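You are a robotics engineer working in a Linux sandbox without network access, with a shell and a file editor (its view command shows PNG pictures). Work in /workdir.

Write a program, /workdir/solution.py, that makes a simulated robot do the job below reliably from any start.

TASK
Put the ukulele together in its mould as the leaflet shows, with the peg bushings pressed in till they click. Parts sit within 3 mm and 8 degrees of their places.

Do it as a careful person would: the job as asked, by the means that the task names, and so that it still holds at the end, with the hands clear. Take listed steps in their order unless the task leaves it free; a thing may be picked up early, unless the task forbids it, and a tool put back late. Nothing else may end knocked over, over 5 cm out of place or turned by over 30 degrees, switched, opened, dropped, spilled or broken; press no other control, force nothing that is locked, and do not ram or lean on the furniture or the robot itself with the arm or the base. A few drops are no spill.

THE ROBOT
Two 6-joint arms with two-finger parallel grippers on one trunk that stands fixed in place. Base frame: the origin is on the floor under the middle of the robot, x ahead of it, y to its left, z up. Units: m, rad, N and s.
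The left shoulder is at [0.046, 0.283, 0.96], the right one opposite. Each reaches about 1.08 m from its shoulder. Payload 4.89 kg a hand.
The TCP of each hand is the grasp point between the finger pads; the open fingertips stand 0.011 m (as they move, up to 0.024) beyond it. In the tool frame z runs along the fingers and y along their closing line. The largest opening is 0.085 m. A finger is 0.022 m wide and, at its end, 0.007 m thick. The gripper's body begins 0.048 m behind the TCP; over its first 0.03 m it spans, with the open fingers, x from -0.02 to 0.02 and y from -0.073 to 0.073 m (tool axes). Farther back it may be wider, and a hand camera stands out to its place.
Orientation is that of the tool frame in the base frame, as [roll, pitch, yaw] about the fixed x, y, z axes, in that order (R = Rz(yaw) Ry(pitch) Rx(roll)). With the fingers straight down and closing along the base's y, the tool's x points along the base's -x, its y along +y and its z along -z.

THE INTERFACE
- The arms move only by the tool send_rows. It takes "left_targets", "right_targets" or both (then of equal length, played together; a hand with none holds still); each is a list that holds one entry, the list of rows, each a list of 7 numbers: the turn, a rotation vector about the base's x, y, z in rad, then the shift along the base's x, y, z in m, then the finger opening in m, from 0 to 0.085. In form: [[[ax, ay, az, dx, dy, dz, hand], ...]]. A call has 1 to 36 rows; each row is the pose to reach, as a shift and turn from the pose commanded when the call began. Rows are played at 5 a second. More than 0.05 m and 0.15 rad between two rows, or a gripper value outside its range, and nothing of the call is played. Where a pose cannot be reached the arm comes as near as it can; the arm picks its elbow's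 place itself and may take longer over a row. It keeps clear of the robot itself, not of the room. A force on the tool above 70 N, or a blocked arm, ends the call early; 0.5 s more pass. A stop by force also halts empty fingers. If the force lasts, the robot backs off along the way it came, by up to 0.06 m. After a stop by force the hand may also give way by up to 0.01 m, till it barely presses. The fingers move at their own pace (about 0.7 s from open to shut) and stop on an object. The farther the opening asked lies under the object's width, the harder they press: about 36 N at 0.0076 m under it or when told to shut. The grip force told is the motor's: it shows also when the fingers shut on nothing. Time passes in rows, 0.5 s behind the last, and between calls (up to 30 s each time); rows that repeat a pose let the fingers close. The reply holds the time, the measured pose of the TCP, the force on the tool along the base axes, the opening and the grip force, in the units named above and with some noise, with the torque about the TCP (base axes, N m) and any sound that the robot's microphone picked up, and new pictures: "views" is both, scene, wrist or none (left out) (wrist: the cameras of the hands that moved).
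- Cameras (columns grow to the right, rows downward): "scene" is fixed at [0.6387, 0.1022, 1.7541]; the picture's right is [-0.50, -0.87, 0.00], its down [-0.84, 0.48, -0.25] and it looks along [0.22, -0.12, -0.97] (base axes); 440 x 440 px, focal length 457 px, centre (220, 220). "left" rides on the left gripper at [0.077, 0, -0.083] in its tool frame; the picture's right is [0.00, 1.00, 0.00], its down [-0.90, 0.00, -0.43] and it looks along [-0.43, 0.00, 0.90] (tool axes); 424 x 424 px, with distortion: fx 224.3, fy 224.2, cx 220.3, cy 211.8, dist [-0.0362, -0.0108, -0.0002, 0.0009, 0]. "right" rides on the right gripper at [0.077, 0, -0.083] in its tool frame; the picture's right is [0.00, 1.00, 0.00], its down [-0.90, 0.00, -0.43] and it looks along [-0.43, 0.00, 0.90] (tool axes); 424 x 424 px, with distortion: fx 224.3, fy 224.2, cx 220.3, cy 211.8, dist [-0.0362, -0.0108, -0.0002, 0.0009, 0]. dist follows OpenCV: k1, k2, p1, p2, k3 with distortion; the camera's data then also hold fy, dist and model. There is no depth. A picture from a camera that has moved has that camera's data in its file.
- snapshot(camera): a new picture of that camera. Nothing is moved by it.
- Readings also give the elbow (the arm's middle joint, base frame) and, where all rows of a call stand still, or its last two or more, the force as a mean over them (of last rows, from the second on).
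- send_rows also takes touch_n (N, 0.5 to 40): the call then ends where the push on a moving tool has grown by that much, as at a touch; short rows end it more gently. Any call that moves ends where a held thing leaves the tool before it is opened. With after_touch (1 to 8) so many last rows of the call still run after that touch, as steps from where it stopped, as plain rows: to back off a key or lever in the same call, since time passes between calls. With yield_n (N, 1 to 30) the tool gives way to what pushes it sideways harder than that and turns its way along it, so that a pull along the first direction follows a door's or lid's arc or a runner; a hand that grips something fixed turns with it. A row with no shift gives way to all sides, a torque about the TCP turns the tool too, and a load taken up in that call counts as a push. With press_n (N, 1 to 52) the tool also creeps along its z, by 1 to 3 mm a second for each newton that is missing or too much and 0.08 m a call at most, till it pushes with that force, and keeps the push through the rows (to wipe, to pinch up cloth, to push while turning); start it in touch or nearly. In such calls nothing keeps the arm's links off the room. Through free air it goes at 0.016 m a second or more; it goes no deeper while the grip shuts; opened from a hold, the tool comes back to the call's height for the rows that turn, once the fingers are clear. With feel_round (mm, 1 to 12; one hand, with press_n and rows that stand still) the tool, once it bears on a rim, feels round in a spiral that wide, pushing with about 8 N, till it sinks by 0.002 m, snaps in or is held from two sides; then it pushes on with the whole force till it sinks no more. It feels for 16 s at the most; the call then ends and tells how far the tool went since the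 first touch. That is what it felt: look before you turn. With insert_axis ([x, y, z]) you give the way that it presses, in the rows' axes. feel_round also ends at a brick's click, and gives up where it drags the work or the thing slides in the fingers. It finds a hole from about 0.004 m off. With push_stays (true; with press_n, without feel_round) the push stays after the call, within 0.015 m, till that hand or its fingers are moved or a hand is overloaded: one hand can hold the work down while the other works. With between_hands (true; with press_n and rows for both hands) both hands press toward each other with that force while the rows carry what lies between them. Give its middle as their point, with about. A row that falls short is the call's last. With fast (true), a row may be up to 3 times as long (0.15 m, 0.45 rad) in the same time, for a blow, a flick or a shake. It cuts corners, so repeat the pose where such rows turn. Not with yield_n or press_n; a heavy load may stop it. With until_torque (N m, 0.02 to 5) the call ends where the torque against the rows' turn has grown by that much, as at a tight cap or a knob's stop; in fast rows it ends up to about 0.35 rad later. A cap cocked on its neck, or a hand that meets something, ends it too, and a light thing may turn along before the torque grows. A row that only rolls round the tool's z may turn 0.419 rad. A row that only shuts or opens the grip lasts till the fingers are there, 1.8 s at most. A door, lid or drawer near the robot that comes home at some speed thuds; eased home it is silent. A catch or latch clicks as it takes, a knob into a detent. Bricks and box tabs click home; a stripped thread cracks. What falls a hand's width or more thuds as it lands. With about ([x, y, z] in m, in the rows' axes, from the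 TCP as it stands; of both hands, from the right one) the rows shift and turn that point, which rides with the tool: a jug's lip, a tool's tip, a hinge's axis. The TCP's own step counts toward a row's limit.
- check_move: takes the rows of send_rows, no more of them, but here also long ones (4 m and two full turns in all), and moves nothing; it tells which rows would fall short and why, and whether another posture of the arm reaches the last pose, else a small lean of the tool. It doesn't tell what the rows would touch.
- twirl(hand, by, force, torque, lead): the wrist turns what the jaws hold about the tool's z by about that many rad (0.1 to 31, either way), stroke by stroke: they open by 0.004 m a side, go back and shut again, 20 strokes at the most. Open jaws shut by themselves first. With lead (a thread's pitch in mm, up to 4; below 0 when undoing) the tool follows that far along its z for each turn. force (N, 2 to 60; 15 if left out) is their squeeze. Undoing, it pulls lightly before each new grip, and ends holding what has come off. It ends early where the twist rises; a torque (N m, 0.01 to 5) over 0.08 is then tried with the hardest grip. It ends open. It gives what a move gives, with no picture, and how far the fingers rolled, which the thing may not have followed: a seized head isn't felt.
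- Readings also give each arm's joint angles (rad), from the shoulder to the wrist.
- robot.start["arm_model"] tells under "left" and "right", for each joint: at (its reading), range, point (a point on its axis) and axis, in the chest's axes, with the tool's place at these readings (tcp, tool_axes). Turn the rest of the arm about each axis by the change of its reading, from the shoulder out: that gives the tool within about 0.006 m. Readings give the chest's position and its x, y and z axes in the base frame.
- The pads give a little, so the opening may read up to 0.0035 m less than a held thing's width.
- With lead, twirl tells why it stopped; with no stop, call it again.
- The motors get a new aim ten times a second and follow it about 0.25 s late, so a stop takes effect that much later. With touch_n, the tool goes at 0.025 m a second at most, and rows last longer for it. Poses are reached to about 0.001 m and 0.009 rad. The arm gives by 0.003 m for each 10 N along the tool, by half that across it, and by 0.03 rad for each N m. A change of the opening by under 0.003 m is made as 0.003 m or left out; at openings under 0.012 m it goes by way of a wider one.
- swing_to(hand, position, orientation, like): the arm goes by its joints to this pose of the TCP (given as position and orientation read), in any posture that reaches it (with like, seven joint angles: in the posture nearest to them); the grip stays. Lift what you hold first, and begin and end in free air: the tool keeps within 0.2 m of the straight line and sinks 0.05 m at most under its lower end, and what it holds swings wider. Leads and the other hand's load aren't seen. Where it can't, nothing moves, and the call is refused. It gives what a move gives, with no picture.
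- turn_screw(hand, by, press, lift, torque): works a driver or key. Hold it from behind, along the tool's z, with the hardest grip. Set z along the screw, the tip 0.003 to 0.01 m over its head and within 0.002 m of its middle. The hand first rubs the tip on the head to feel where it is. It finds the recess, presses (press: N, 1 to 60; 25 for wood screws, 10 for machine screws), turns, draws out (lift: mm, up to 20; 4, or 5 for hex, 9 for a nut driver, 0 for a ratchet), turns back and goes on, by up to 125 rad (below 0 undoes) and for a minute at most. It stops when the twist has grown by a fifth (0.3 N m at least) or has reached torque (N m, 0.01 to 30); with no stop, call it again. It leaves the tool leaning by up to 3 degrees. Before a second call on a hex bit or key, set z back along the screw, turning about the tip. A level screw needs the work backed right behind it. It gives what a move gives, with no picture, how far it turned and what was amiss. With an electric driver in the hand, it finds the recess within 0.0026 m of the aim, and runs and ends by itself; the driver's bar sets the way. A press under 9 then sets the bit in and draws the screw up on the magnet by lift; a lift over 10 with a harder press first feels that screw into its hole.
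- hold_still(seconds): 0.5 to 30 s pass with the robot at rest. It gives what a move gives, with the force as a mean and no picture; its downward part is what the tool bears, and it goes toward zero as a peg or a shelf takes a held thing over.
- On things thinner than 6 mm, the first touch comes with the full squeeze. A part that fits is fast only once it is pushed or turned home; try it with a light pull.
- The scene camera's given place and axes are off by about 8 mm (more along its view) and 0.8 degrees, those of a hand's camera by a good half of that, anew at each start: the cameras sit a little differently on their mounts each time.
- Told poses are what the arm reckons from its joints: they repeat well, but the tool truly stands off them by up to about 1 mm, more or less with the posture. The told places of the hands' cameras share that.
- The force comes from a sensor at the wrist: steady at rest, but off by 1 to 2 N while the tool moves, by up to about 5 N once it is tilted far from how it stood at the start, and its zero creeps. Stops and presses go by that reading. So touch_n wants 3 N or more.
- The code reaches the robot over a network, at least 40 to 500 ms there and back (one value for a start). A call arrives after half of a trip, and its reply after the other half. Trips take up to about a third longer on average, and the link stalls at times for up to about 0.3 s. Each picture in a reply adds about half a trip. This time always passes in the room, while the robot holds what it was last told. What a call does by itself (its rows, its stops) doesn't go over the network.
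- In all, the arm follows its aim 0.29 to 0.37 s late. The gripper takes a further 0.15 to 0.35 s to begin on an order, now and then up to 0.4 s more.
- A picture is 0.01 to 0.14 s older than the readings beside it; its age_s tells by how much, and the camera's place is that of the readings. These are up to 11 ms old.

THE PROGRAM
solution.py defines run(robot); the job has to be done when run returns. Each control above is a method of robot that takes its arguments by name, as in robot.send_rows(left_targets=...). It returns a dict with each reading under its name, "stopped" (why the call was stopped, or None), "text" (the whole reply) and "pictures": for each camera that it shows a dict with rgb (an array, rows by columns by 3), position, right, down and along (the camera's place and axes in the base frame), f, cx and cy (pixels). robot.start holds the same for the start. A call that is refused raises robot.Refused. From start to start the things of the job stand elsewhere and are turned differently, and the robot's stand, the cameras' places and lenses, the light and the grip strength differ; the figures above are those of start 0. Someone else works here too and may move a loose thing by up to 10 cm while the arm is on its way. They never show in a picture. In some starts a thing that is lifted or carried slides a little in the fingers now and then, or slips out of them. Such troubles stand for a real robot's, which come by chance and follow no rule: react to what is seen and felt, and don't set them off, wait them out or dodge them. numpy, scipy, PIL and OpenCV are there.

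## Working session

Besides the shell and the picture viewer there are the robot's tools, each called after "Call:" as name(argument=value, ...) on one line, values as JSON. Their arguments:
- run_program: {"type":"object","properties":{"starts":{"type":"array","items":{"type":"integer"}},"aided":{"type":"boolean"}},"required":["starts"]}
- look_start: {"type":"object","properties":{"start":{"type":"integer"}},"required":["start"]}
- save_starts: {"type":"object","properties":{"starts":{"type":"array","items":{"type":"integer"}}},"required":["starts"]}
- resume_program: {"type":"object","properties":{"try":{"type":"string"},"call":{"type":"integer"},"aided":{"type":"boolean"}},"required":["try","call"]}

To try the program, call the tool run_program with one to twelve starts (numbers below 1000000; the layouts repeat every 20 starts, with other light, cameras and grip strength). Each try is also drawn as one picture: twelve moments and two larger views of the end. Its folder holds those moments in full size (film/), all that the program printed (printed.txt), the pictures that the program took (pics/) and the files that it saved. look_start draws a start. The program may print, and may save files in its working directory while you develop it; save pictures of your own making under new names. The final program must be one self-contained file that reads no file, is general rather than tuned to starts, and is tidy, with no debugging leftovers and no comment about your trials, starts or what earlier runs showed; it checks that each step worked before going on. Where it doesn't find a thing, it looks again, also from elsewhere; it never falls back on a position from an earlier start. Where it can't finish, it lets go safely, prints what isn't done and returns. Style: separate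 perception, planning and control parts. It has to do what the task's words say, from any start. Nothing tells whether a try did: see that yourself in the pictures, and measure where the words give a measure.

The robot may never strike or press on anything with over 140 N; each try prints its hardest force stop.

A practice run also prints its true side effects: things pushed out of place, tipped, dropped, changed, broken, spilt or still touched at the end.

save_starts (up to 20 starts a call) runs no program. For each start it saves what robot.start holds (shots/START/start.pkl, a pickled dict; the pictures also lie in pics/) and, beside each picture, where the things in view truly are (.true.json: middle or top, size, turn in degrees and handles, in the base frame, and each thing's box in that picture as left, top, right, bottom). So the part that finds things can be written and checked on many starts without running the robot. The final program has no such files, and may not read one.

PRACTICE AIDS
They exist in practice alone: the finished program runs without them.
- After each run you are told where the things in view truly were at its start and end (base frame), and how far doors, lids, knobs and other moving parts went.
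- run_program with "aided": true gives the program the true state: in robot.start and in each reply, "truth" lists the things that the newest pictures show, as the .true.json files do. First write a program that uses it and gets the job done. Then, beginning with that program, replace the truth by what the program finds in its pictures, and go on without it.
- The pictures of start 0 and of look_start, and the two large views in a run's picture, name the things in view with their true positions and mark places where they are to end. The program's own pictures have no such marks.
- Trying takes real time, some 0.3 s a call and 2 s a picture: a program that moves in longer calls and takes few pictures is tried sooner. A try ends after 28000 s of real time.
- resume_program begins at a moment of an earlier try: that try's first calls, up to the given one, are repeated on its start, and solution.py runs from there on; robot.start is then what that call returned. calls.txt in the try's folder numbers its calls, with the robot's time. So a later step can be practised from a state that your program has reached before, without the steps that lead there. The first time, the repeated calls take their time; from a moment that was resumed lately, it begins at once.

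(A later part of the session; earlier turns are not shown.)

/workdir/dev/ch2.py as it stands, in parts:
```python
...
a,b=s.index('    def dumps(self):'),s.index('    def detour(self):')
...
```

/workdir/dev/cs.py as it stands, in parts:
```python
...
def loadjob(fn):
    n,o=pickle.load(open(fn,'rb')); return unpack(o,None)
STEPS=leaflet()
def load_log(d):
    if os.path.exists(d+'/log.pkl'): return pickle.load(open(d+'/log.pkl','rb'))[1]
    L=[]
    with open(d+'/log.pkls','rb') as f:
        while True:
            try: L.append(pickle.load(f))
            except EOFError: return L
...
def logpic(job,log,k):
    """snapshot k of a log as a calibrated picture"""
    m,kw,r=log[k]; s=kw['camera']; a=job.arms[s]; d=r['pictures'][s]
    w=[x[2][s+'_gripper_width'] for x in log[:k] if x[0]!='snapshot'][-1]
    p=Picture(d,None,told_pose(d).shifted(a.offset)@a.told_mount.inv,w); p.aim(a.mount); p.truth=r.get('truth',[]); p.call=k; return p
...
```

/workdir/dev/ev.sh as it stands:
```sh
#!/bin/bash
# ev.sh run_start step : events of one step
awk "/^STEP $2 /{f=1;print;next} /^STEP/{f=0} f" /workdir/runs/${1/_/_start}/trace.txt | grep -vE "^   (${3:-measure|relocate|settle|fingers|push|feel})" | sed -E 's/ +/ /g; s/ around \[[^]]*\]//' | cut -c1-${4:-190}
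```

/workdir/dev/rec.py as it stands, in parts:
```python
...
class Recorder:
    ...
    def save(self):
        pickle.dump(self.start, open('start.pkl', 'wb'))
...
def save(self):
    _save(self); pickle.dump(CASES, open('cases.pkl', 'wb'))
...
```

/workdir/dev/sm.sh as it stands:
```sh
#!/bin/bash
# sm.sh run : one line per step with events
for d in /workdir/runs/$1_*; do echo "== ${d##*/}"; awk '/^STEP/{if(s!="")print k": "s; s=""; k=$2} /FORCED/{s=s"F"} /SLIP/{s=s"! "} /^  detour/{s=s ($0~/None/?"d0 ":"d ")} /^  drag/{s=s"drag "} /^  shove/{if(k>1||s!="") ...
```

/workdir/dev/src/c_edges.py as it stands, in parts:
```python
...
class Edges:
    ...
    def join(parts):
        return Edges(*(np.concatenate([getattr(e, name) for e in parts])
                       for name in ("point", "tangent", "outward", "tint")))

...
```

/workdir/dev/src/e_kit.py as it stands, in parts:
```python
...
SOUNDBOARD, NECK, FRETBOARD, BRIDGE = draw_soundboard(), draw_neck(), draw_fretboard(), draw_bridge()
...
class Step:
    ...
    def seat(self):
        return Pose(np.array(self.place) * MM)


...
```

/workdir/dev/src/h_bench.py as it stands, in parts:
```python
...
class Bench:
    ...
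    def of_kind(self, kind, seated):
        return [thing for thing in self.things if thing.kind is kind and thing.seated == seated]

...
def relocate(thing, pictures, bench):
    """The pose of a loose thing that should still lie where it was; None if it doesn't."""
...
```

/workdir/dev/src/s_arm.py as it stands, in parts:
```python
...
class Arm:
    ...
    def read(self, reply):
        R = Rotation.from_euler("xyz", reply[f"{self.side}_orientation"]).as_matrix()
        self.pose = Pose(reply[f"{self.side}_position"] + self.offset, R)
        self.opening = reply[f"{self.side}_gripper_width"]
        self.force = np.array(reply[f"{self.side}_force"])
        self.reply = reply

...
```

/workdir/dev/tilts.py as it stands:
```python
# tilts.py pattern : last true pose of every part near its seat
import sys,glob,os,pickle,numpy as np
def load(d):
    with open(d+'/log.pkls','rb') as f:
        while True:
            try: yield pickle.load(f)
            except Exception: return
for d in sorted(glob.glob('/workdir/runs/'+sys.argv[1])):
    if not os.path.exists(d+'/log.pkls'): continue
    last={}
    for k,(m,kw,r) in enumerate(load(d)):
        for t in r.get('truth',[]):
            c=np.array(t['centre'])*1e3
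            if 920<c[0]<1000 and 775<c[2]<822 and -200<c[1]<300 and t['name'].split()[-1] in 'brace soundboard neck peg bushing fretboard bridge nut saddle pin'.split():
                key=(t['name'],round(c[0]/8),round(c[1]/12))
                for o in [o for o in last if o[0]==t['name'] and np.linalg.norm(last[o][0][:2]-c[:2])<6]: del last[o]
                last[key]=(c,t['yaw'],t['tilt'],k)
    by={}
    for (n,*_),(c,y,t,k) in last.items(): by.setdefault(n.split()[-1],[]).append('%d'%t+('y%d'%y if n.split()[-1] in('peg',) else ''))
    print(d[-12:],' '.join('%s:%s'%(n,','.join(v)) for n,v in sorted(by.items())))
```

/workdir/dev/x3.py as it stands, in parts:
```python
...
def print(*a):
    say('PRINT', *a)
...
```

```bash
cd /workdir/dev; ./sm.sh 047; python tilts.py '047_*'; cat > /tmp/a.py <<'E'
import sys,glob,os,pickle,numpy as np,re
def load(d):
    with open(d+'/log.pkls','rb') as f:
        while True:
            try: yield pickle.load(f)
            except Exception: return
for d in sorted(glob.glob('/workdir/runs/047_*')):
    calls=[int(l.split('call ')[1].split()[0]) for l in open(d+'/trace.txt') if l.startswith('STEP')]
    out=[];prev=None
    for k,(m,kw,r) in enumerate(load(d)):
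        for t in r.get('truth',[]):
            if t['name']=='soundboard' and t['centre'][0]>.95:
                v=(tuple(np.round(np.array(t['centre'])*1e3,1).tolist()),t['yaw'])
                if v!=prev: out.append('%d:%s'%(np.searchsorted(calls,k,'right')-1,v)); prev=v; last=t
    print(d[-3:],' '.join(out))
print(last)
E
python /tmp/a.py; ./ev.sh 047_231 15 XX; ./ev.sh 047_230 2 XX
```

```text
== 047_start225
14: <nut does not show in i> ;
== 047_start226
14: <nut does not show in i> ;
== 047_start227
14: <nut does not show in i> ;
== 047_start228

== 047_start229

== 047_start230
14: <nut does not show in i> ;
== 047_start231

== 047_start232
14: <nut does not show in i> ;
047_start225 brace:1,0,0,0 bridge:1,0 bushing:0,0 fretboard:1,0 neck:0 nut:0 peg:0y-90,0y-90,0y-90,0y-90,0y-90,0y-91 pin:0,0,0,0 saddle:0 soundboard:0
047_start226 brace:0,0,0,0 bridge:0,0 bushing:0,0,0,0 fretboard:0,0 neck:0 nut:0 peg:0y-90,0y-90,0y-90,0y-90,0y-90,0y-90,0y-90 pin:0,0,0,0 saddle:0 soundboard:0
047_start227 brace:0,0,0,0 bridge:0,0 bushing:0,0,0 fretboard:0,0 neck:0 nut:0 peg:0y-90,1y-90,0y-90,0y-90,0y-90,0y-90,0y-90 pin:0,0,0,0 saddle:0 soundboard:0
047_start228 brace:0,1,0,0 bridge:0,0 bushing:0,0,0,0 fretboard:0,0 neck:0 nut:0 peg:0y-90,0y-90,0y-90,0y-90,0y-90,0y-90 pin:0,0,0,0 saddle:0 soundboard:0
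047_start229 brace:0,0,0,0 bridge:0,0 bushing:0,0,0,0 fretboard:0,0 neck:0 nut:0 peg:0y-90,0y-90,0y-90,0y-90,0y-90,0y-90,0y-90 pin:0,0,0,0 saddle:0 soundboard:0
047_start230 brace:0,1,0,0 bridge:1,0 bushing:0,0,0,0 fretboard:1,0 neck:0 nut:0 peg:0y-91,0y-90,0y-90,0y-90,0y-90,0y-90,0y-90 pin:0,0,0,0 saddle:0 soundboard:0
047_start231 brace:0,1,0,0 bridge:0,0 bushing:0,0,0,0 fretboard:0,0 neck:0 nut:0 peg:0y-91,0y-90,0y-90,0y-90,0y-89,0y-90,0y-90 pin:0,0,0,0 saddle:12 soundboard:0
047_start232 brace:0,0,0,0 bridge:0,0 bushing:0,0,0 fretboard:0,0 neck:0 nut:0 peg:0y-90,0y-90,0y-90,0y-90,0y-90,0y-90,0y-90 pin:0,0,0,0 saddle:0 soundboard:0
225 2:((960.0, -124.0, 820.0), -90.0) 2:((960.0, -125.0, 820.0), -90.0) 2:((960.0, -125.0, 808.0), -90.0) 2:((960.0, -124.0, 808.0), -90.0) 14:((960.0, -125.0, 808.0), -90.0) 15:((960.0, -126.0, 808.0), -90.0) 16:((960.0, -125.0, 808.0), -90.0) 17:((960.0, -126.0, 808.0), -90.0) 17:((960.0, -126.0, 808.0), -89.0) 17:((960.0, -124.0, 808.0), -89.0) 17:((961.0, -124.0, 808.0), -89.0)
226 2:((959.0, -125.0, 820.0), -90.0) 2:((960.0, -125.0, 820.0), -90.0) 2:((960.0, -124.0, 820.0), -90.0) 2:((960.0, -124.0, 808.0), -90.0) 2:((959.0, -125.0, 808.0), -90.0) 13:((959.0, -124.0, 808.0), -90.0) 14:((960.0, -125.0, 808.0), -90.0) 16:((961.0, -124.0, 808.0), -90.0) 16:((961.0, -124.0, 808.0), -89.0)
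227 2:((960.0, -124.0, 820.0), -90.0) 2:((961.0, -124.0, 820.0), -90.0) 2:((960.0, -125.0, 821.0), -90.0) 2:((960.0, -125.0, 808.0), -90.0) 15:((960.0, -126.0, 808.0), -90.0)
228 2:((959.0, -125.0, 821.0), -90.0) 2:((959.0, -125.0, 820.0), -90.0) 2:((959.0, -124.0, 808.0), -90.0) 2:((959.0, -125.0, 808.0), -90.0) 7:((960.0, -125.0, 808.0), -90.0) 15:((961.0, -125.0, 808.0), -90.0) 16:((961.0, -125.0, 808.0), -89.0)
229 2:((961.0, -126.0, 821.0), -90.0) 2:((961.0, -125.0, 808.0), -90.0) 7:((960.0, -125.0, 808.0), -90.0) 16:((960.0, -124.0, 808.0), -90.0)
230 2:((959.0, -125.0, 820.0), -90.0) 2:((960.0, -124.0, 808.0), -90.0) 2:((960.0, -125.0, 808.0), -90.0) 13:((960.0, -124.0, 808.0), -90.0) 15:((961.0, -124.0, 808.0), -89.0) 19:((961.0, -124.0, 808.0), -88.0) 19:((961.0, -124.0, 808.0), -89.0)
231 2:((959.0, -125.0, 820.0), -90.0) 2:((960.0, -125.0, 820.0), -90.0) 2:((960.0, -125.0, 808.0), -90.0) 13:((961.0, -124.0, 808.0), -90.0) 14:((961.0, -125.0, 808.0), -90.0) 16:((961.0, -125.0, 808.0), -89.0)
232 2:((960.0, -126.0, 821.0), -90.0) 2:((961.0, -125.0, 814.0), -90.0) 2:((961.0, -125.0, 808.0), -90.0) 13:((960.0, -124.0, 808.0), -90.0) 14:((960.0, -125.0, 808.0), -90.0) 16:((960.0, -124.0, 808.0), -90.0)
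{'name': 'soundboard', 'centre': [0.96, -0.124, 0.808], 'size': [0.24, 0.164, 0.007], 'yaw': -90.0, 'tilt': 0, 'foot_top_z': [0.804, 0.811]}
STEP 15 saddle call 422 t 1031.0 cpu 98 MB 322
 plan right saddle [ 776.6 -199.5 756.2] yaw0.0 up[-0. -0. 1.] | A [0 0] w3 lean26 az-90 | A [0 0] w3 lean26 az-0 call 422
 relocate [-0.31 -0.73 0.04 0.02 -0. -2.67] m1.00 a1.00 n87
 feel 4 asked -11.2 went [ 0.1 0.2 -11.5] False F [-1.6 -1.3 0.8] w 0.012
 settle 0 [-0.02 0.37 -0.47]
 fingers 0.0 3.2 F [-1.9 -1.5 0.9]
 measure_held [ 0.78 0.02 -0.05 0. -0.04 -0.13] m1.00 a1.00 n44
 sight moved [0.6 0.16 0.15] [ 0.02 0.11 -0.01] ('truth', [-0.5, -0.6, -0.1], 1, 0)
 measure_host [-0.12 0.39 -0.19 -0. 0.04 0.05] m0.98 a0.98 n107
 settle 3 [ 0.25 -0.11 -0.31 0.25 -0.1 -0.38]
 feel 4 asked -9.0 went [ 0.2 0. -2.6] True F [ 0.1 -0.1 1.8] w 0.0029
 push (8.0, 8) went [-0.4 0. -1.3] F [-0.8 -0.8 7.2] 
 ! the right tool went since the first touch: [0.0002, -0.0005, -0.0014]
 round (1,) went [ 0.1 -0.5 -1.5] F [1.6 1.2 9. ] dt 17.0
 push (8.0, 5) went [-0.1 -0.4 0. ] F [0.6 1.7 8.3] 
 push (1, 9) went [-0.1 -0.6 1. ] F [0. 0.2 1. ] 
 lower False [-1.62 -0.02 2.76]
 feel 15 asked 2.6 went [ 0. -0.1 2.8] False F [-0.8 -0.3 1. ] w 0.0029
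 measure_held [-0.07 -0.14 0.01 0.77 1.66 0.84] m1.00 a1.00 n46
 sight moved [1.25 0.35 0.28] [-0.04 -0.03 0.04] ('truth', [0.0, -1.3, 1.0], 5, 0)
 measure_host [ 1.25 -0.23 0.03 -0.13 -0.02 6.25] m0.94 a0.93 n106
 settle 0 [ 0.14 0.01 -0.16 0.14 0.11 0.02]
 feel 4 asked -9.0 went [ 0.1 0.1 -5.5] True F [0.1 0.1 2.6] w 0.0029
 lower True [ 0.16 -0.3 1.93]
 fingers 12.0 12.0 F [-0.4 0.2 1.5]
 measure_host [ 1.31 -0.33 -0.03 -0.09 0.07 2.74] m0.93 a0.94 n75
 measure_seated [-0.11 0.83 0.07 0.02 -0.01 3.61] m0.98 a1.00 n87
STEP 2 soundboard call 124 t 373.2 cpu 79 MB 231
 plan left soundboard [756.3 242.2 755.8] yaw-89.9 up[ 0. -0. 1.] | A [34. 24.] w67 lean38 az-26 | A [34. 24.] w67 lean38 az-26 call 124
 relocate [ 0.19 0.76 -0.7 -0.56 -2.03 -1.27] m1.00 a1.00 n377
 feel 4 asked -11.3 went [ 0.1 0.1 -11.2] False F [-2.5 0.3 -0.9] w 0.08
 fingers 0.0 67.6 F [-2.3 0.5 -0.9]
 measure_held [-0.95 -0.12 0.23 1.85 1.33 -4.55] m0.93 a0.93 n95
 sight moved [-0.23 0.14 -0.24] [-0.03 -0.07 -0.22] ('truth', [0.2, -1.0, 0.4], 0, 0)
 measure_host [ 0.52 0.41 -0.11 -0.11 -0.07 0.55] m0.92 a0.82 n59
 settle 1 [-0.18 -0.05 0.07 -0.3 -0.05 -0.54]
 feel 4 asked -13.7 went [ 0.4 0.8 -11.7] True F [-1.6 -0.4 -0.8] w 0.0676
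 lower True [-0.59 0.14 0.34]
 fingers 73.6 74.39999999999999 F [-1.8 0. -0.6]
 measure_host [0. 0. 0. 0. 0. 0.] m0.00 a0.00 n0
 measure_host [0. 0. 0. 0. 0. 0.] m0.00 a0.00 n0
 measure_host [0. 0. 0. 0. 0. 0.] m0.00 a0.00 n0
 measure_host [0. 0. 0. 0. 0. 0.] m0.00 a0.00 n0
 measure_host [0. 0. 0. 0. 0. 0.] m0.00 a0.00 n0
 measure_host [0. 0. 0. 0. 0. 0.] m0.00 a0.00 n0
 measure_host [0. 0. 0. 0. 0. 0.] m0.00 a0.00 n0
 measure_seated [-0.35 -0.3 -0.43 -0.52 -1.48 5.37] m0.99 a1.00 n262
```

```bash
cd /workdir/dev; cat > tl.py <<'E'
# tl.py pattern name xmin : timeline of a part's true pose
import sys,glob,os,pickle,numpy as np,re
def load(d):
    with open(d+'/log.pkls','rb') as f:
        while True:
            try: yield pickle.load(f)
            except Exception: return
for d in sorted(glob.glob('/workdir/runs/'+sys.argv[1])):
    calls=[(int(l.split()[1]),int(l.split('call ')[1].split()[0])) for l in open(d+'/trace.txt') if l.startswith('STEP')]
    out=[];prev=None
    for k,(m,kw,r) in enumerate(load(d)):
        for t in r.get('truth',[]):
            if t['name']==sys.argv[2] and t['centre'][0]>.94:
                v='%d,%d,%d y%d t%d'%(*np.round(np.array(t['centre'])*1e3),t['yaw'],t['tilt'])
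                if v!=prev: out.append('[%d/%d] %s'%([s for s,c in calls if c<=k+calls[0][1]*(calls[0][0]>0)][-1],k,v)); prev=v
    print(d[-3:],' '.join(out))
E
python tl.py 047_start231 saddle; python tl.py 044_start187 saddle;  python tl.py '047_*' bridge; ./ev.sh 044_187 15 XX | head -30; for k in 16 17; do ./ev.sh 047_225 $k 'relocate|XX'; done; ./ev.sh 047_226 16 relocate;
```

```text
231 [15/430] 962,-156,823 y90 t1 [15/431] 963,-156,823 y90 t1 [15/433] 963,-157,823 y90 t1 [15/434] 963,-157,820 y90 t1 [15/435] 963,-157,819 y90 t3 [15/436] 963,-157,818 y91 t5 [15/438] 962,-158,819 y90 t5 [15/439] 962,-158,822 y90 t5 [15/442] 962,-158,824 y90 t5 [15/443] 962,-158,818 y90 t5 [16/458] 962,-157,818 y90 t7 [16/459] 962,-155,818 y90 t16 [16/460] 962,-156,818 y91 t12 [17/474] 962,-155,818 y91 t16 [17/475] 962,-156,818 y91 t10 [18/488] 962,-156,818 y91 t11 [18/489] 962,-155,818 y91 t15 [18/490] 962,-155,818 y91 t11 [19/503] 962,-155,818 y91 t12
187 [15/599] 961,-157,824 y90 t0 [15/600] 962,-157,824 y90 t0 [15/602] 962,-157,820 y90 t0 [15/603] 962,-157,820 y90 t1 [15/604] 962,-156,818 y90 t5 [15/608] 962,-157,818 y90 t5 [16/622] 963,-157,818 y91 t6 [16/623] 963,-155,818 y91 t15 [16/624] 963,-155,818 y91 t12 [17/638] 964,-155,818 y91 t12 [17/639] 964,-154,819 y91 t18 [17/640] 964,-156,818 y92 t5 [18/654] 964,-155,818 y91 t11 [18/656] 964,-154,818 y91 t15 [18/657] 963,-157,818 y91 t12 [19/669] 964,-157,818 y91 t12
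225 [13/378] 961,-186,817 y-90 t1 [13/380] 961,-163,818 y-90 t1 [13/381] 961,-163,811 y-90 t1 [13/382] 961,-163,811 y-90 t0 [14/403] 960,-163,811 y-90 t0 [15/427] 961,-163,811 y-90 t0 [15/429] 960,-165,811 y-90 t0 [15/431] 960,-164,811 y-90 t0 [15/432] 960,-165,811 y-90 t0 [16/469] 960,-164,811 y-90 t3 [16/470] 960,-163,811 y-90 t0 [17/490] 960,-164,811 y-90 t0 [17/501] 961,-164,811 y-89 t0 [17/504] 961,-162,811 y-89 t3 [17/505] 961,-162,811 y-89 t0 [19/535] 961,-163,811 y-89 t0
226 [13/412] 961,-162,817 y-90 t0 [13/413] 961,-162,818 y-90 t0 [13/414] 960,-162,817 y-90 t0 [13/417] 960,-162,816 y-90 t0 [13/419] 959,-162,811 y-90 t0 [14/440] 959,-163,811 y-90 t0 [15/462] 960,-163,811 y-90 t0 [15/463] 960,-162,811 y-90 t0 [16/483] 961,-162,811 y-90 t1 [16/484] 961,-162,811 y-90 t0 [16/485] 962,-161,811 y-89 t2 [16/486] 962,-162,811 y-89 t0
227 [13/434] 960,-163,818 y-90 t0 [13/436] 961,-163,818 y-90 t0 [13/437] 961,-164,818 y-90 t0 [13/438] 961,-163,818 y-90 t0 [13/439] 960,-163,818 y-90 t0 [13/440] 960,-164,818 y-90 t0 [13/441] 960,-164,811 y-90 t0 [15/489] 960,-165,811 y-90 t0
228 [13/413] 961,-163,818 y-90 t0 [13/416] 960,-163,819 y-90 t0 [13/417] 961,-163,811 y-90 t0 [15/454] 960,-163,811 y-90 t0 [16/472] 962,-164,811 y-90 t0 [17/486] 962,-163,811 y-89 t0
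229 [13/359] 960,-163,818 y-90 t0 [13/361] 960,-163,811 y-90 t0 [16/413] 959,-163,811 y-90 t0 [16/414] 960,-162,811 y-90 t0 [17/428] 960,-162,811 y-90 t1 [17/429] 960,-162,811 y-90 t0
230 [13/357] 961,-162,818 y-89 t1 [13/359] 961,-162,816 y-89 t0 [13/361] 960,-162,811 y-89 t0 [15/409] 961,-162,811 y-89 t0 [16/424] 962,-162,811 y-89 t0 [16/425] 962,-161,812 y-89 t7 [16/426] 962,-162,811 y-89 t0 [18/455] 963,-162,811 y-89 t0 [18/456] 962,-162,811 y-89 t0 [19/474] 963,-162,812 y-89 t2 [19/475] 963,-162,811 y-89 t0 [19/476] 963,-162,811 y-88 t0 [19/477] 962,-162,811 y-89 t0
231 [13/399] 961,-163,818 y-90 t0 [13/400] 961,-163,811 y-90 t0 [15/436] 961,-163,811 y-89 t0 [15/438] 961,-164,811 y-90 t0 [16/459] 961,-163,811 y-90 t4 [16/460] 961,-163,811 y-89 t0 [17/474] 961,-162,811 y-89 t3 [17/475] 961,-162,811 y-89 t0 [18/488] 961,-163,811 y-89 t0 [18/489] 961,-162,811 y-89 t3 [18/490] 961,-162,811 y-89 t0
232 [13/365] 960,-162,817 y-90 t0 [13/368] 960,-163,817 y-90 t0 [13/371] 960,-162,817 y-90 t0 [13/374] 960,-162,816 y-90 t0 [13/376] 960,-162,811 y-89 t0 [14/402] 960,-163,811 y-89 t0 [15/431] 960,-162,811 y-90 t0 [19/497] 959,-162,811 y-90 t0
STEP 15 saddle call 590 t 1356.9 cpu 225 MB 409
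 plan right saddle [ 775.6 -199.8 755.2] yaw-180.1 up[-0. 0. 1.] | A [0 0] w3 lean26 az-90 | A [0 0] w3 lean26 az0 call 590
 relocate [ 0.73 0.05 -0.01 -0.01 -0.26 -3.16] m0.86 a0.93 n88
 feel 4 asked -11.3 went [ -0.1 0.1 -11. ] False F [ 0.3 0.5 -1.9] w 0.0125
 settle 1 [-0.23 0.16 0.13]
 fingers 0.0 3.0 F [-0.7 0.6 -2.1]
 measure_held [ 0.14 0.16 -0.03 7.85 3.52 -1.1 ] m1.00 a1.00 n39
 sight moved [ 1.43 0.36 -0.03] [-0.41 -0.31 -0.02] ('truth', [1.4, -0.7, 1.5], 1, 1)
 measure_host [ 0.02 -0.16 0.14 0.2 0.02 -1.31] m0.96 a0.95 n103
 settle 2 [-0.1 0. 0.22 -0.1 -0.09 -0.01]
 feel 4 asked -9.0 went [ 0.1 0. -3.9] True F [0.1 0.2 0.8] w 0.0027
 push (8.0, 8) went [ 0. -0.1 -0.3] F [-1.2 -0.5 7.8] 
 ! the right tool went since the first touch: [0.0003, 0.0005, -0.0028]
 round (1,) went [ 0.2 0.7 -3.1] F [-2.6 -0.4 6.8] dt 16.9
 push (8.0, 5) went [0.2 0.1 0. ] F [-1.6 -0.6 7.8] 
 push (1, 9) went [0. 0. 0.2] F [0. 0.1 2.1] 
 lower True [-0.53 0.53 0.51]
 fingers 12.0 12.200000000000001 F [ 0.4 0.5 -0.2]
 measure_host [-0.49 0.32 0.09 0.03 0.01 -2.51] m0.94 a0.97 n71
 measure_seated [-0.43 0.94 -0.12 -0.06 -4.64 -6.59] m1.00 a1.00 n88
STEP 16 bridge pin call 435 t 1081.0 cpu 111 MB 335
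 plan right bridge pin [776.6 59.8 759.9] yaw-0.0 up[-0. -0. 1.] | A [0 0] w7 lean14 az-0 | A [0 0] w7 lean14 az-15 call 435
 feel 4 asked -14.0 went [ 0.3 -0.1 -14.1] False F [ 0.3 -1. -0.1] w 0.0169
 settle 2 [ 0.47 -0.23 -0.11]
 fingers 0.0 7.9 F [ 0.3 -1. 0.1]
 measure_held [ -0.38 -0.38 -0.01 -62.05 -10.44 0.01] m1.00 a1.00 n18
 sight moved [ 0.35 -0.23 -0.04] [ 3.55 -0.14 -0.02] ('truth', [0.9, -0.7, -1.1], 4, 4)
 measure_host [ 2.84 -1.6 -0.26 0.19 0.21 0.43] m0.88 a0.88 n50
 settle 8 [ 0.2 0.15 -0.07]
 feel 3 asked -15.2 went [-0.2 -0.1 -1.9] True F [ 0.5 -0.6 -0.1] w 0.0079
 feel 6 asked -13.2 went [-0.1 0.2 -0.1] True F [ 0.4 -1.2 0. ] w 0.0079
 push (8.0, 8) went [ 0.2 0.1 -0.1] F [-0.9 0. 8.6] 
 ! the right tool went since the first touch: [-0.0003, -0.0001, -0.0016]
 round (1,) went [-0.3 0. -1.7] F [ 2.5 -1.2 7.8] dt 17.0
 push (8.0, 5) went [-0.1 0. 0. ] F [ 2.6 -0.9 7.7] 
 push (1, 9) went [-0.7 -0.4 0.1] F [ 0. -1.2 -0.2] 
 lower False [-0.88 -0.59 21.02]
 measure_held [ 1.04 0.2 0.03 40.25 -18.41 0.09] m0.93 a1.00 n15
 sight moved [-1.12 -1.57 0.01] [-2.03 1.74 -0.16] ('truth', [1.4, -0.9, 1.2], 4, 3)
 measure_host [-0.96 -1.49 0.15 0.04 -0.07 -0.81] m0.32 a0.35 n60
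 measure_host [ 3.02 -1.57 -0.32 0.09 0.3 0.14] m0.90 a0.89 n50
 settle 0 [-0.25 -0.04 -0.67]
 feel 3 asked -15.3 went [ 0.1 0. -2.9] True F [ 0.1 -0.6 1.4] w 0.0076
 feel 6 asked -12.0 went [-0.2 0.1 0. ] True F [-0.1 -1.1 1.1] w 0.0076
 push (8.0, 8) went [ 0. 0. -0.1] F [-0.5 -1.1 7.9] 
 ! the right tool went since the first touch: [0.0002, 0.0001, -0.0187] stopped in row 2 (right hand): it sank and bears again, or is held from two sides; the commanded pose is now the measu
 round (2,) went [ 0.1 0. -18.8] F [-0.3 -0.5 1.7] dt 9.5
 push (8.0, 5) went [-0.1 0. -0.1] F [-0.9 -1.2 7.8] 
 push (1, 9) went [0. 0. 0.1] F [ 0.1 -1. 0.5] 
 lower True [-0.04 1.44 2.32]
 fingers 13.6 13.0 F [ 0.8 -2.8 0.8]
 measure_host [ 1.34 -0.72 -0.49 0.47 0.01 0.71] m0.87 a0.94 n62
STEP 17 bridge pin call 472 t 1173.2 cpu 114 MB 337
 plan right bridge pin [776.9 26.3 759.9] yaw-0.1 up[-0. 0. 1.] | A [0 0] w7 lean10 az-0 | A [0 0] w7 lean10 az-0 call 472
 feel 4 asked -14.2 went [ 0.2 0.3 -13.8] False F [ 0.4 -0.9 0.3] w 0.0173
 settle 1 [-0.16 -0.01 0.37]
 fingers 0.0 7.9 F [ 0.6 -1. -0.2]
 measure_held [ 0.24 -0.22 0.02 -46.11 9.54 0.03] m1.00 a1.00 n21
 sight moved [ 0.2 -0.29 0.27] [ 2.62 -0.51 0.02] ('truth', [1.3, -0.7, -1.2], 2, 3)
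 measure_host [ 1.26 -0.74 -0.37 0.05 0.21 0.7 ] m0.88 a0.90 n77
 settle 5 [-0.35 0.16 0.08]
 feel 3 asked -16.1 went [-0.4 -0.2 -2.2] True F [ 0. -1. 0.4] w 0.0076
 feel 6 asked -13.9 went [ 1. 0.5 -0.1] True F [ 0.4 -0.8 1. ] w 0.0076
 push (8.0, 8) went [-0.2 0. 0. ] F [ 0.3 -0.8 8.1] 
 ! the right tool went since the first touch: [-0.0002, -0.0003, -0.0006]
 round (1,) went [-0.1 -0.4 -0.6] F [1.2 0.5 8.1] dt 17.0
 push (8.0, 5) went [-0.1 -0.1 0. ] F [1.3 0.5 7.7] 
 push (1, 9) went [-0.3 -0.1 0. ] F [ 0.2 -0.9 2.3] 
 lower False [-0.42 -0.43 21.97]
 measure_held [ 0.37 0.12 0. 27.45 -21.42 0.05] m1.00 a1.00 n14
 sight moved [-0.22 -1.61 -0.27] [-1.6 1.36 0.01] ('truth', [1.7, -0.5, -0.3], 3, 2)
 measure_host [ 2.29 -1.33 -0.38 0.08 0.33 -0.85] m0.90 a0.93 n79
 settle 2 [ 0.25 0.01 -0.39]
 feel 3 asked -16.2 went [-0.1 -0.1 -2.4] True F [-0.1 -0.7 0.8] w 0.0076
 feel 6 asked -13.5 went [-0.2 0.1 0. ] True F [-0.2 -0.7 1.4] w 0.0076
 push (8.0, 8) went [ 0. 0. -0.2] F [-0.2 -0.4 8.4] 
 ! the right tool went since the first touch: [0.0003, 0.002, -0.0184] stopped in row 2 (right hand): it sank and bears again, or is held from two sides; the commanded pose is now the measur
 round (2,) went [ 0.3 2.4 -18.1] F [-0.3 -1.1 0.8] dt 4.0
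 push (8.0, 5) went [ 0.2 -0.1 -0.4] F [-2.1 -1.4 7.4] 
 push (1, 9) went [0. 0. 0.5] F [-0.2 -1.1 0.8] 
 lower True [1.2 2.31 3.77]
 fingers 13.6 13.299999999999999 F [ 0. -2.9 0.5]
 measure_host [-0.31 0.21 -0.57 0.16 -0.09 3.53] m0.86 a0.86 n94
STEP 16 bridge pin call 469 t 1192.9 cpu 126 MB 335
 plan right bridge pin [776.7 -41.8 759.8] yaw-0.2 up[0. 0. 1.] | A [0 0] w7 lean14 az-15 | A [0 0] w7 lean14 az-15 call 469
 feel 4 asked -14.0 went [ 0.2 0.1 -13.8] False F [ 0.2 -0.6 0.2] w 0.0168
 settle 0 [0.49 0.03 0.2 ]
 fingers 0.0 7.6 F [-0.1 -0.8 0. ]
 measure_held [ 0.64 0. 0.03 34.13 15.86 -0.02] m1.00 a1.00 n18
 sight moved [0.75 0.55 0.06] [-2. -0.49 0.08] ('truth', [0.3, -0.3, -0.9], 2, 2)
 measure_host [ 0.21 0.46 0.08 -0.13 0.06 -2.37] m0.86 a0.90 n50
 settle 3 [-0.07 0.04 -0.29]
 feel 3 asked -16.8 went [ 0.1 0.4 -2. ] True F [ 0.4 -0.6 0.5] w 0.0076
 feel 6 asked -14.5 went [ 0.1 -0.4 -0.3] True F [ 0. -0.9 0. ] w 0.0076
 push (8.0, 8) went [ -0.3 -0.6 -20.8] F [-1.3 -1. 9.7] 
 push (1, 9) went [0. 0. 0.1] F [-0.4 -0.2 0.4] 
 lower True [-0.18 -0.56 1.51]
 fingers 13.6 13.6 F [-0.6 -2.7 0.2]
 measure_host [-0.62 2.18 -0.17 -0.02 0.13 6.47] m0.94 a0.93 n51
```

```bash
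cd /workdir/dev; for d in ../runs/04[3-7]_*; do awk -v n=${d##*t} '/^STEP/{k=$2} k==15&&/^   (feel 4 asked -9|push \(8|round|lower)/{l=$0; gsub(/ +/," ",l); sub(/F \[.*/,"",l); sub(/feel 4 asked -[0-9.]+ went/,"f",l); sub(/push \(8.0, .\) went/,"p",l);  s=s" "l} k==15&&/sight moved/{l=$0; sub(/.*truth.,/,"",l); s=s" T"l} END{if(s)print n,s}' $d/trace.txt; done | cut -c1-330; for d in ../runs/047_*; do awk -v n=${d##*t} '/^STEP/{k=$2} k>15&&/^   (round|lower)/{l=$0; gsub(/ +/," ",l); sub(/F \[.*/,"",l); sub(/went.*/,"",l); s=s" "l} k>15&&/sight moved/{l=$0; sub(/.*truth.,/,"",l); sub(/\].*/,"]",l); s=s" T"l} /^STEP/&&k>16{s=s"\n   "} END{if(s)print n,s}' $d/trace.txt; done | cut -c1-250
```

```text
180  T [-1.1, -0.3, 0.0], 2, 0)  f [ 0.5 0.2 -2.5] True   p [-0.2 -0.1 -3.9]   lower True [ 0.24 -0.24 1.41]
182  T [0.3, 0.0, -0.2], 2, 0)  f [ 0. -0.3 -3.5] True   p [ 0. -0.2 -4.3]   lower True [-0.6 -0.01 0.04]
185  T [1.0, 0.6, 0.8], 2, 0)  f [-0.2 -0.1 -6.4] True   lower True [ 0.03 -0.12 1.26]
191  T [1.1, 1.0, -0.1], 1, 0)  f [ 0. -0.2 -3.4] True   p [ 0.3 -0.2 -4.1]   lower True [-0.46 -0.12 0.08]
194  T [-0.1, -0.6, -0.5], 3, 0)  f [ 0. -0.2 -3. ] True   p [ 0.1 0.3 -0.2]   round (1,) went [ 0.1 0. -5.1]   p [0. 0.1 0. ]   lower True [-0.31 -0.23 -0.09]
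187  T [1.4, -0.7, 1.5], 1, 1)  f [ 0.1 0. -3.9] True   p [ 0. -0.1 -0.3]   round (1,) went [ 0.2 0.7 -3.1]   p [0.2 0.1 0. ]   lower True [-0.53 0.53 0.51]
199  T [-0.0, -0.5, 0.5], 0, 0)  f [-0.2 0.5 -3. ] True   p [ 0.1 -0.1 -4.3]   lower True [0.29 0.21 0.31]
203  T [1.0, 1.4, 0.8], 2, 0)  f [ 0.1 0. -2.8] True   p [-0.3 0.2 -4.2]   lower True [ 0.16 -0.08 0.35]
209  T [-0.3, -2.3, -1.1], 2, 0)  f [-0.3 -0.1 -2.3] True   p [ 0.2 0.3 -4.9]   lower True [-0.01 -0.24 0.21]
211   f [ 0.2 -0.1 -8.4] False  T [-0.8, 0.2, 0.1], 1, 0)  f [-0.2 0. -2.6] True   p [ 0.1 0.1 -0.1]   round (1,) went [-0.2 0.1 -5.2]   p [0.2 0. 0.1]   lower True [ 0.2 0.14 -0.27]
212  T [0.1, 1.0, 0.6], 2, 0)  f [ 0. -0.1 -3.7] True   p [ 0. 0.1 -4.4]   lower True [-0.43 -0.48 1.95]
214   f [-0.1 0. -8.1] True 
217  T [0.6, 0.1, -0.7], 1, 0)  f [-0.6 0.1 -6.8] True   lower True [-0.01 -0.51 0.74]
219  T [1.3, -1.3, 0.8], 3, 0)  f [-0.2 -0.3 -2.3] True   p [-0.2 0.1 -4.5]   lower True [ 0.33 -0.25 0.67]
221  T [-0.3, -0.0, -0.4], 2, 1)  f [ 0.2 -0.3 -2.7] True   p [ 0.2 0. -4.1]   lower True [-0.34 -0.28 0.93]
222  T [0.8, -1.4, -0.0], 2, 1)  f [ 0.1 0.4 -2.8] True   p [ 0.1 0.1 -0.1]   round (1,) went [-0.5 0.4 -5.2]   p [0. 0.2 0. ]   lower True [ 0.87 0.17 -0.23]
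223  T [0.3, -0.4, 0.2], 3, 0)  f [-0.1 0.2 -2.2] True   p [ 0.2 0.6 -4.8]   lower True [0.45 0.27 0.73]
224  T [-0.6, -2.3, -1.5], 1, 0)  f [ 0.1 0.3 -2.6] True   p [-0.1 0.4 -4.5]   lower True [ 0.62 -0.21 1.11]
225  T [0.1, -0.8, -1.7], 3, 0)  f [ 0. 0. -1.9] True   p [ 0. 0.2 -0.1]   round (1,) went [-0.7 -0.5 -5.3]   p [-0.4 0. -0.2]   lower True [-0.17 -1.44 0.24]
226  T [0.4, -0.6, -0.9], 1, 0)  f [ 0.2 0.2 -2.3] True   p [ 0. -0.1 -0.3]   round (1,) went [-0.3 0.6 -3. ]   p [-0.1 0. 0. ]   lower True [-0.4 -0.31 1.96]
227  T [0.1, -0.9, 0.1], 3, 0)  p [ 0.2 0.2 -0.1]   round (1,) went [-0.6 -0.1 -5.2]   p [-0.1 0. 0. ]   lower True [0. 0.72 0.65]
228  T [0.3, -0.3, -0.8], 1, 0)  p [ 0. 0.1 -1.9]   round (1,) went [-0.4 -0.3 -1. ]   p [-0.1 0.4 -0.1]   lower True [0.35 0.75 1.97]
229  T [-0.2, 0.6, -1.4], 1, 1)  f [-0.3 -0.3 -5.9] True   lower True [-0.35 0.21 1.72]
230  T [0.9, -2.0, -0.4], 1, 0)  f [ 0.2 0. -2.8] True   p [ 0.2 0.1 -0.2]   round (1,) went [-0.1 -0.3 -2.7]   p [0.1 0.1 0. ]   lower True [ 0.22 -0.11 1.93]
231  T [-0.5, -0.6, -0.1], 1, 0)  f [ 0.2 0. -2.6] True   p [-0.4 0. -1.3]   round (1,) went [ 0.1 -0.5 -1.5]   p [-0.1 -0.4 0. ]   lower False [-1.62 -0.02 2.76] T [0.0, -1.3, 1.0], 5, 0)  f [ 0.1 0.1 -5.5] True   lower True [ 0.16 -0.3 1.93]
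232  T [0.5, 0.0, -0.2], 2, 0)  lower True [-0.37 -0.18 0.58]
225  T [0.9, -0.7, -1.1]  round (1,)   lower False [-0.88 -0.59 21.02] T [1.4, -0.9, 1.2]  round (2,)   lower True [-0.04 1.44 2.32]
    T [1.3, -0.7, -1.2]  round (1,)   lower False [-0.42 -0.43 21.97] T [1.7, -0.5, -0.3]  round (2,)   lower True [1.2 2.31 3.77]
    T [1.1, -0.9, -1.2]  lower True [-0.13 -0.03 8.13]
    T [0.7, -0.5, -0.5]  lower True [0.11 0.11 9.2 ]
226  T [0.3, -0.3, -0.9]  lower True [-0.18 -0.56 1.51]
    T [0.5, -0.6, -1.2]  lower True [ 0.07 -0.64 7.52]
    T [-0.0, 0.2, -0.9]  round (1,)   lower True [-0.73 -0.78 6.84]
    T [0.4, -0.2, -1.4]  lower True [-0.32 -0.84 9.67]
227  T [-0.1, -0.4, 0.3]  lower True [-0.31 0.54 9.83]
    T [0.2, -0.8, 0.9]  lower True [-0.17 0.61 9.03]
    T [0.8, -0.3, 0.8]  lower True [-0.23 0.56 9.15]
    T [0.8, 0.1, 0.4]  lower True [-0.13 0.5 10.1 ]
228  T [1.2, -0.3, 0.5]  lower True [-0.05 0.6 8.39]
    T [1.6, -0.6, 0.5]  lower True [-0.29 0.17 7.83]
    T [0.5, -0.7, 0.1]  lower True [-0.72 0.13 8.5 ]
    T [0.7, -0.8, 0.7]  lower True [-0.45 -0.11 9.26]
229  T [0.1, 0.9, -0.5]  lower True [ 0.18 -0.63 8.17]
    T [0.2, 0.2, -0.6]  lower True [ 0.06 -0.18 8.02]
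    T [-0.4, 0.5, -1.0]  lower True [ 0.42 -0.37 8.38]
    T [-0.5, 0.3, -0.5]  lower True [ 0.08 -0.48 8.26]
230  T [0.5, -1.9, -0.7]  lower True [-0.02 -0.02 8.82]
    T [0.3, -1.1, -1.2]  lower True [-0.41 -0.06 8.27]
    T [0.9, -0.9, -1.2]  lower True [-0.32 -0.08 9.47]
    T [0.3, -1.5, -0.8]  lower True [-0.67 -0.41 7.98]
231  T [0.3, -0.5, -0.0]  lower True [-0.58 0.18 8.77]
    T [0.1, -1.4, 0.1]  lower True [-0.03 -0.13 8.35]
    T [0.0, -0.3, -0.2]  lower True [-0.06 -0.07 8.52]
    T [0.3, -0.7, 0.7]  lower True [-0.24 -0.03 9.22]
232  T [-0.3, 0.5, -0.1]  lower True [ 0.31 -0.46 9.01]
    T [0.3, 0.2, -0.7]  lower True [ 0.19 -0.3 8.26]
    T [-0.5, -0.1, 0.2]  lower True [-0.12 -0.49 8.67]
    T [-0.1, -0.6, 0.3]  lower True [-0.05 -0.23 7.78]
```

```bash
cd /workdir/dev; cat > /tmp/a.py <<'E'
exec(open('/workdir/dev/cs.py').read())
for d in sorted(glob.glob('/workdir/runs/04[67]_*')):
    if not os.path.exists(d+'/state19.pkl'): continue
    job=loadjob(d+'/state19.pkl'); b=job.bench; L=load_log(d)
    home=b.mould@STEPS[2].seat@STEPS[13].seat
    br=b.of_kind(BRIDGE,True)[0]
    ks=[k for k,(m,kw,r) in enumerate(L) if m=='snapshot'][-1:]
    p=logpic(job,L,ks[0]); T=[t for t in p.truth if t['name']=='bridge']
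    pose=relocate(br,[p],b)
    print(d[-3:],'mould',(b.mould.p*1e3).round(1),'%.2f'%np.degrees(b.mould.yaw),'home',(home.p*1e3).round(1),'seen',pose and ((pose.p-home.p)*1e3).round(1),'true',T and (np.array(T[0]['centre'])*1e3-(960,-163.3,811)).round(1))
E
python /tmp/a.py
```

```text
217 mould [960.1  -4.5 740.2] -90.01 home [ 960.1 -163.2  807. ] seen [-1.1  1.1 -0.6] true [-1.   0.3  0. ]
219 mould [958.7  -3.5 739. ] -89.99 home [ 958.7 -162.2  805.8] seen [ 1.3  1.1 -0.9] true [1.  1.3 0. ]
221 mould [959.9  -4.9 740.6] -90.09 home [ 959.6 -163.7  807.4] seen [ 1.3  2.  -0.9] true [1.  1.3 0. ]
222 mould [959.7  -3.1 739.7] -90.00 home [ 959.7 -161.9  806.5] seen [-0.7 -0.3 -0.7] true [ 0.  -1.7  0. ]
223 mould [960.5  -4.4 740.1] -90.03 home [ 960.4 -163.2  806.9] seen [-0.8 -1.1 -1. ] true [ 0.  -1.7  0. ]
224 mould [961.   -2.9 741.1] -89.93 home [ 961.2 -161.6  807.9] seen [ 0.2 -1.  -1. ] true [ 1.  -0.7  0. ]
225 mould [959.7  -4.2 740.7] -90.00 home [ 959.7 -163.   807.5] seen None true [1.  0.3 0. ]
226 mould [959.4  -4.  740.7] -89.98 home [ 959.4 -162.8  807.5] seen [ 2.7  1.4 -0.6] true [2.  1.3 0. ]
227 mould [959.7  -4.4 739.2] -90.05 home [ 959.5 -163.2  806. ] seen [-0.3 -1.7 -0.9] true [ 0.  -1.7  0. ]
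228 mould [959.2  -3.9 739.8] -90.03 home [ 959.1 -162.7  806.6] seen [ 2.3  0.3 -0.3] true [2.  0.3 0. ]
229 mould [960.5  -5.  740.8] -90.02 home [ 960.4 -163.7  807.6] seen None true [0.  1.3 0. ]
230 mould [959.4  -2.8 740.3] -89.99 home [ 959.4 -161.5  807.1] seen [ 2.5  1.  -0.3] true [2.  1.3 0. ]
231 mould [959.6  -3.7 739.5] -89.99 home [ 959.7 -162.4  806.3] seen [ 1.1  1.  -0.2] true [1.  1.3 0. ]
232 mould [960.3  -5.1 739.9] -90.07 home [ 960.1 -163.8  806.7] seen [-0.6  1.8 -0.7] true [-1.   1.3  0. ]
```

```bash
cd /workdir/dev; for d in ../runs/047_*; do awk -v n=${d##*t} '/^STEP/{k=$2} k==14&&/measure_seated/{s=s" "$(NF-1)} k==14&&/^   (lower|feel [4568] )/{l=$0; gsub(/ +/," ",l); sub(/F \[.*/,"",l); sub(/asked -?[0-9.]+ went/,"",l); s=s l} END{if(s)print n,s}' $d/trace.txt; done | cut -c1-300; python - <<'E'
import subprocess
from PIL import Image
ims=[]
for r in (225,226,227,230):
    im=Image.open(f'/workdir/runs/047_start{r}/fit14.png'); print(im.size)
    n=[l for l in open(f'/workdir/runs/047_start{r}/trace.txt').read().split('STEP 14')[1].split('STEP 15')[0].split('\n') if l.startswith(('   measure','   relocate'))]
    idx=[i for i,l in enumerate(n) if 'seated' in l]
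    ims+=[im.crop((330*(k%5),330*(k//5),330*(k%5)+330,330*(k//5)+330)).resize((250,250)) for k in idx[:4]]
M=Image.new('RGB',(1000,1000))
for k,im in enumerate(ims): M.paste(im,(250*(k%4),250*(k//4)))
M.save('/workdir/v/a.png')
E
```

```text
225  feel 4  [ 0.3 -0.1 -10.3] False  feel 4  [-0.5 0.1 -7.4] True  feel 5  [ 0.4 -2.7 -0.1] False  feel 6  [0.5 0. 0. ] True  lower True [-2.7 -0.5 0.29] a0.53 a0.79 a1.00 a1.00
226  feel 4  [-0.1 0. -9.9] False  feel 4  [-0.2 0.1 -6.1] True  feel 5  [ 0.3 -3.2 0.2] False  feel 6  [ 0.2 0.1 -1.8] False  lower True [-3.03 -0.12 -0.05] a0.52 a0.74 a1.00 a1.00
227  feel 4  [ -0.2 -1.2 -10.1] False  feel 4  [-0.5 -0.2 -6.2] True  feel 5  [ 0.2 -3.6 0.5] False  feel 6  [-0.1 0.1 -1.7] False  lower True [-3.35 0.13 -0.04] a0.57 a0.86 a1.00 a0.77
228  feel 4  [ 0.1 0. -9.7] False  feel 4  [ 0. -0.1 -5.7] True  feel 5  [-0.5 -2.2 0.3] False  feel 6  [ 0.4 0.1 -2.2] False  lower True [-1.97 -0.15 -0.26] a0.83
229  feel 4  [ 0. 0. -10.6] False  feel 4  [-0.2 -0.1 -7.8] False  feel 5  [ 0.9 -1.3 0. ] True  feel 6  [-0.1 0. 0. ] True  lower True [-1.26 -0.49 -0.4 ] a1.00
230  feel 4  [ 0.1 -0.2 -9.7] False  feel 4  [ 0.1 -0.3 -6.2] False  feel 5  [ 0.5 -0.9 -0.9] True  feel 6  [-0.1 0.1 0. ] True  lower True [-1.13 -0.41 0.45] a0.72 a0.86 a1.00 a1.00
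231  feel 4  [ 0.1 0.1 -4. ] False  feel 4  [-0.1 -0.2 -8.8] False  feel 5  [-0.3 -2.7 0. ] False  feel 6  [-0.1 0.1 0. ] True  lower True [-2.69 0.52 -0.54] a1.00
232  feel 4  [ -0.2 0.3 -10.2] False  feel 4  [-0.1 -0.3 -6.4] True  feel 5  [-0.2 -1.9 -0.2] True  feel 6  [-0.1 0.1 -0.1] True  lower True [-1.82 0.2 0.69] a0.61 a0.97 a1.00 a1.00
(1650, 990)
(1650, 1320)
(1650, 990)
(1650, 1320)
```

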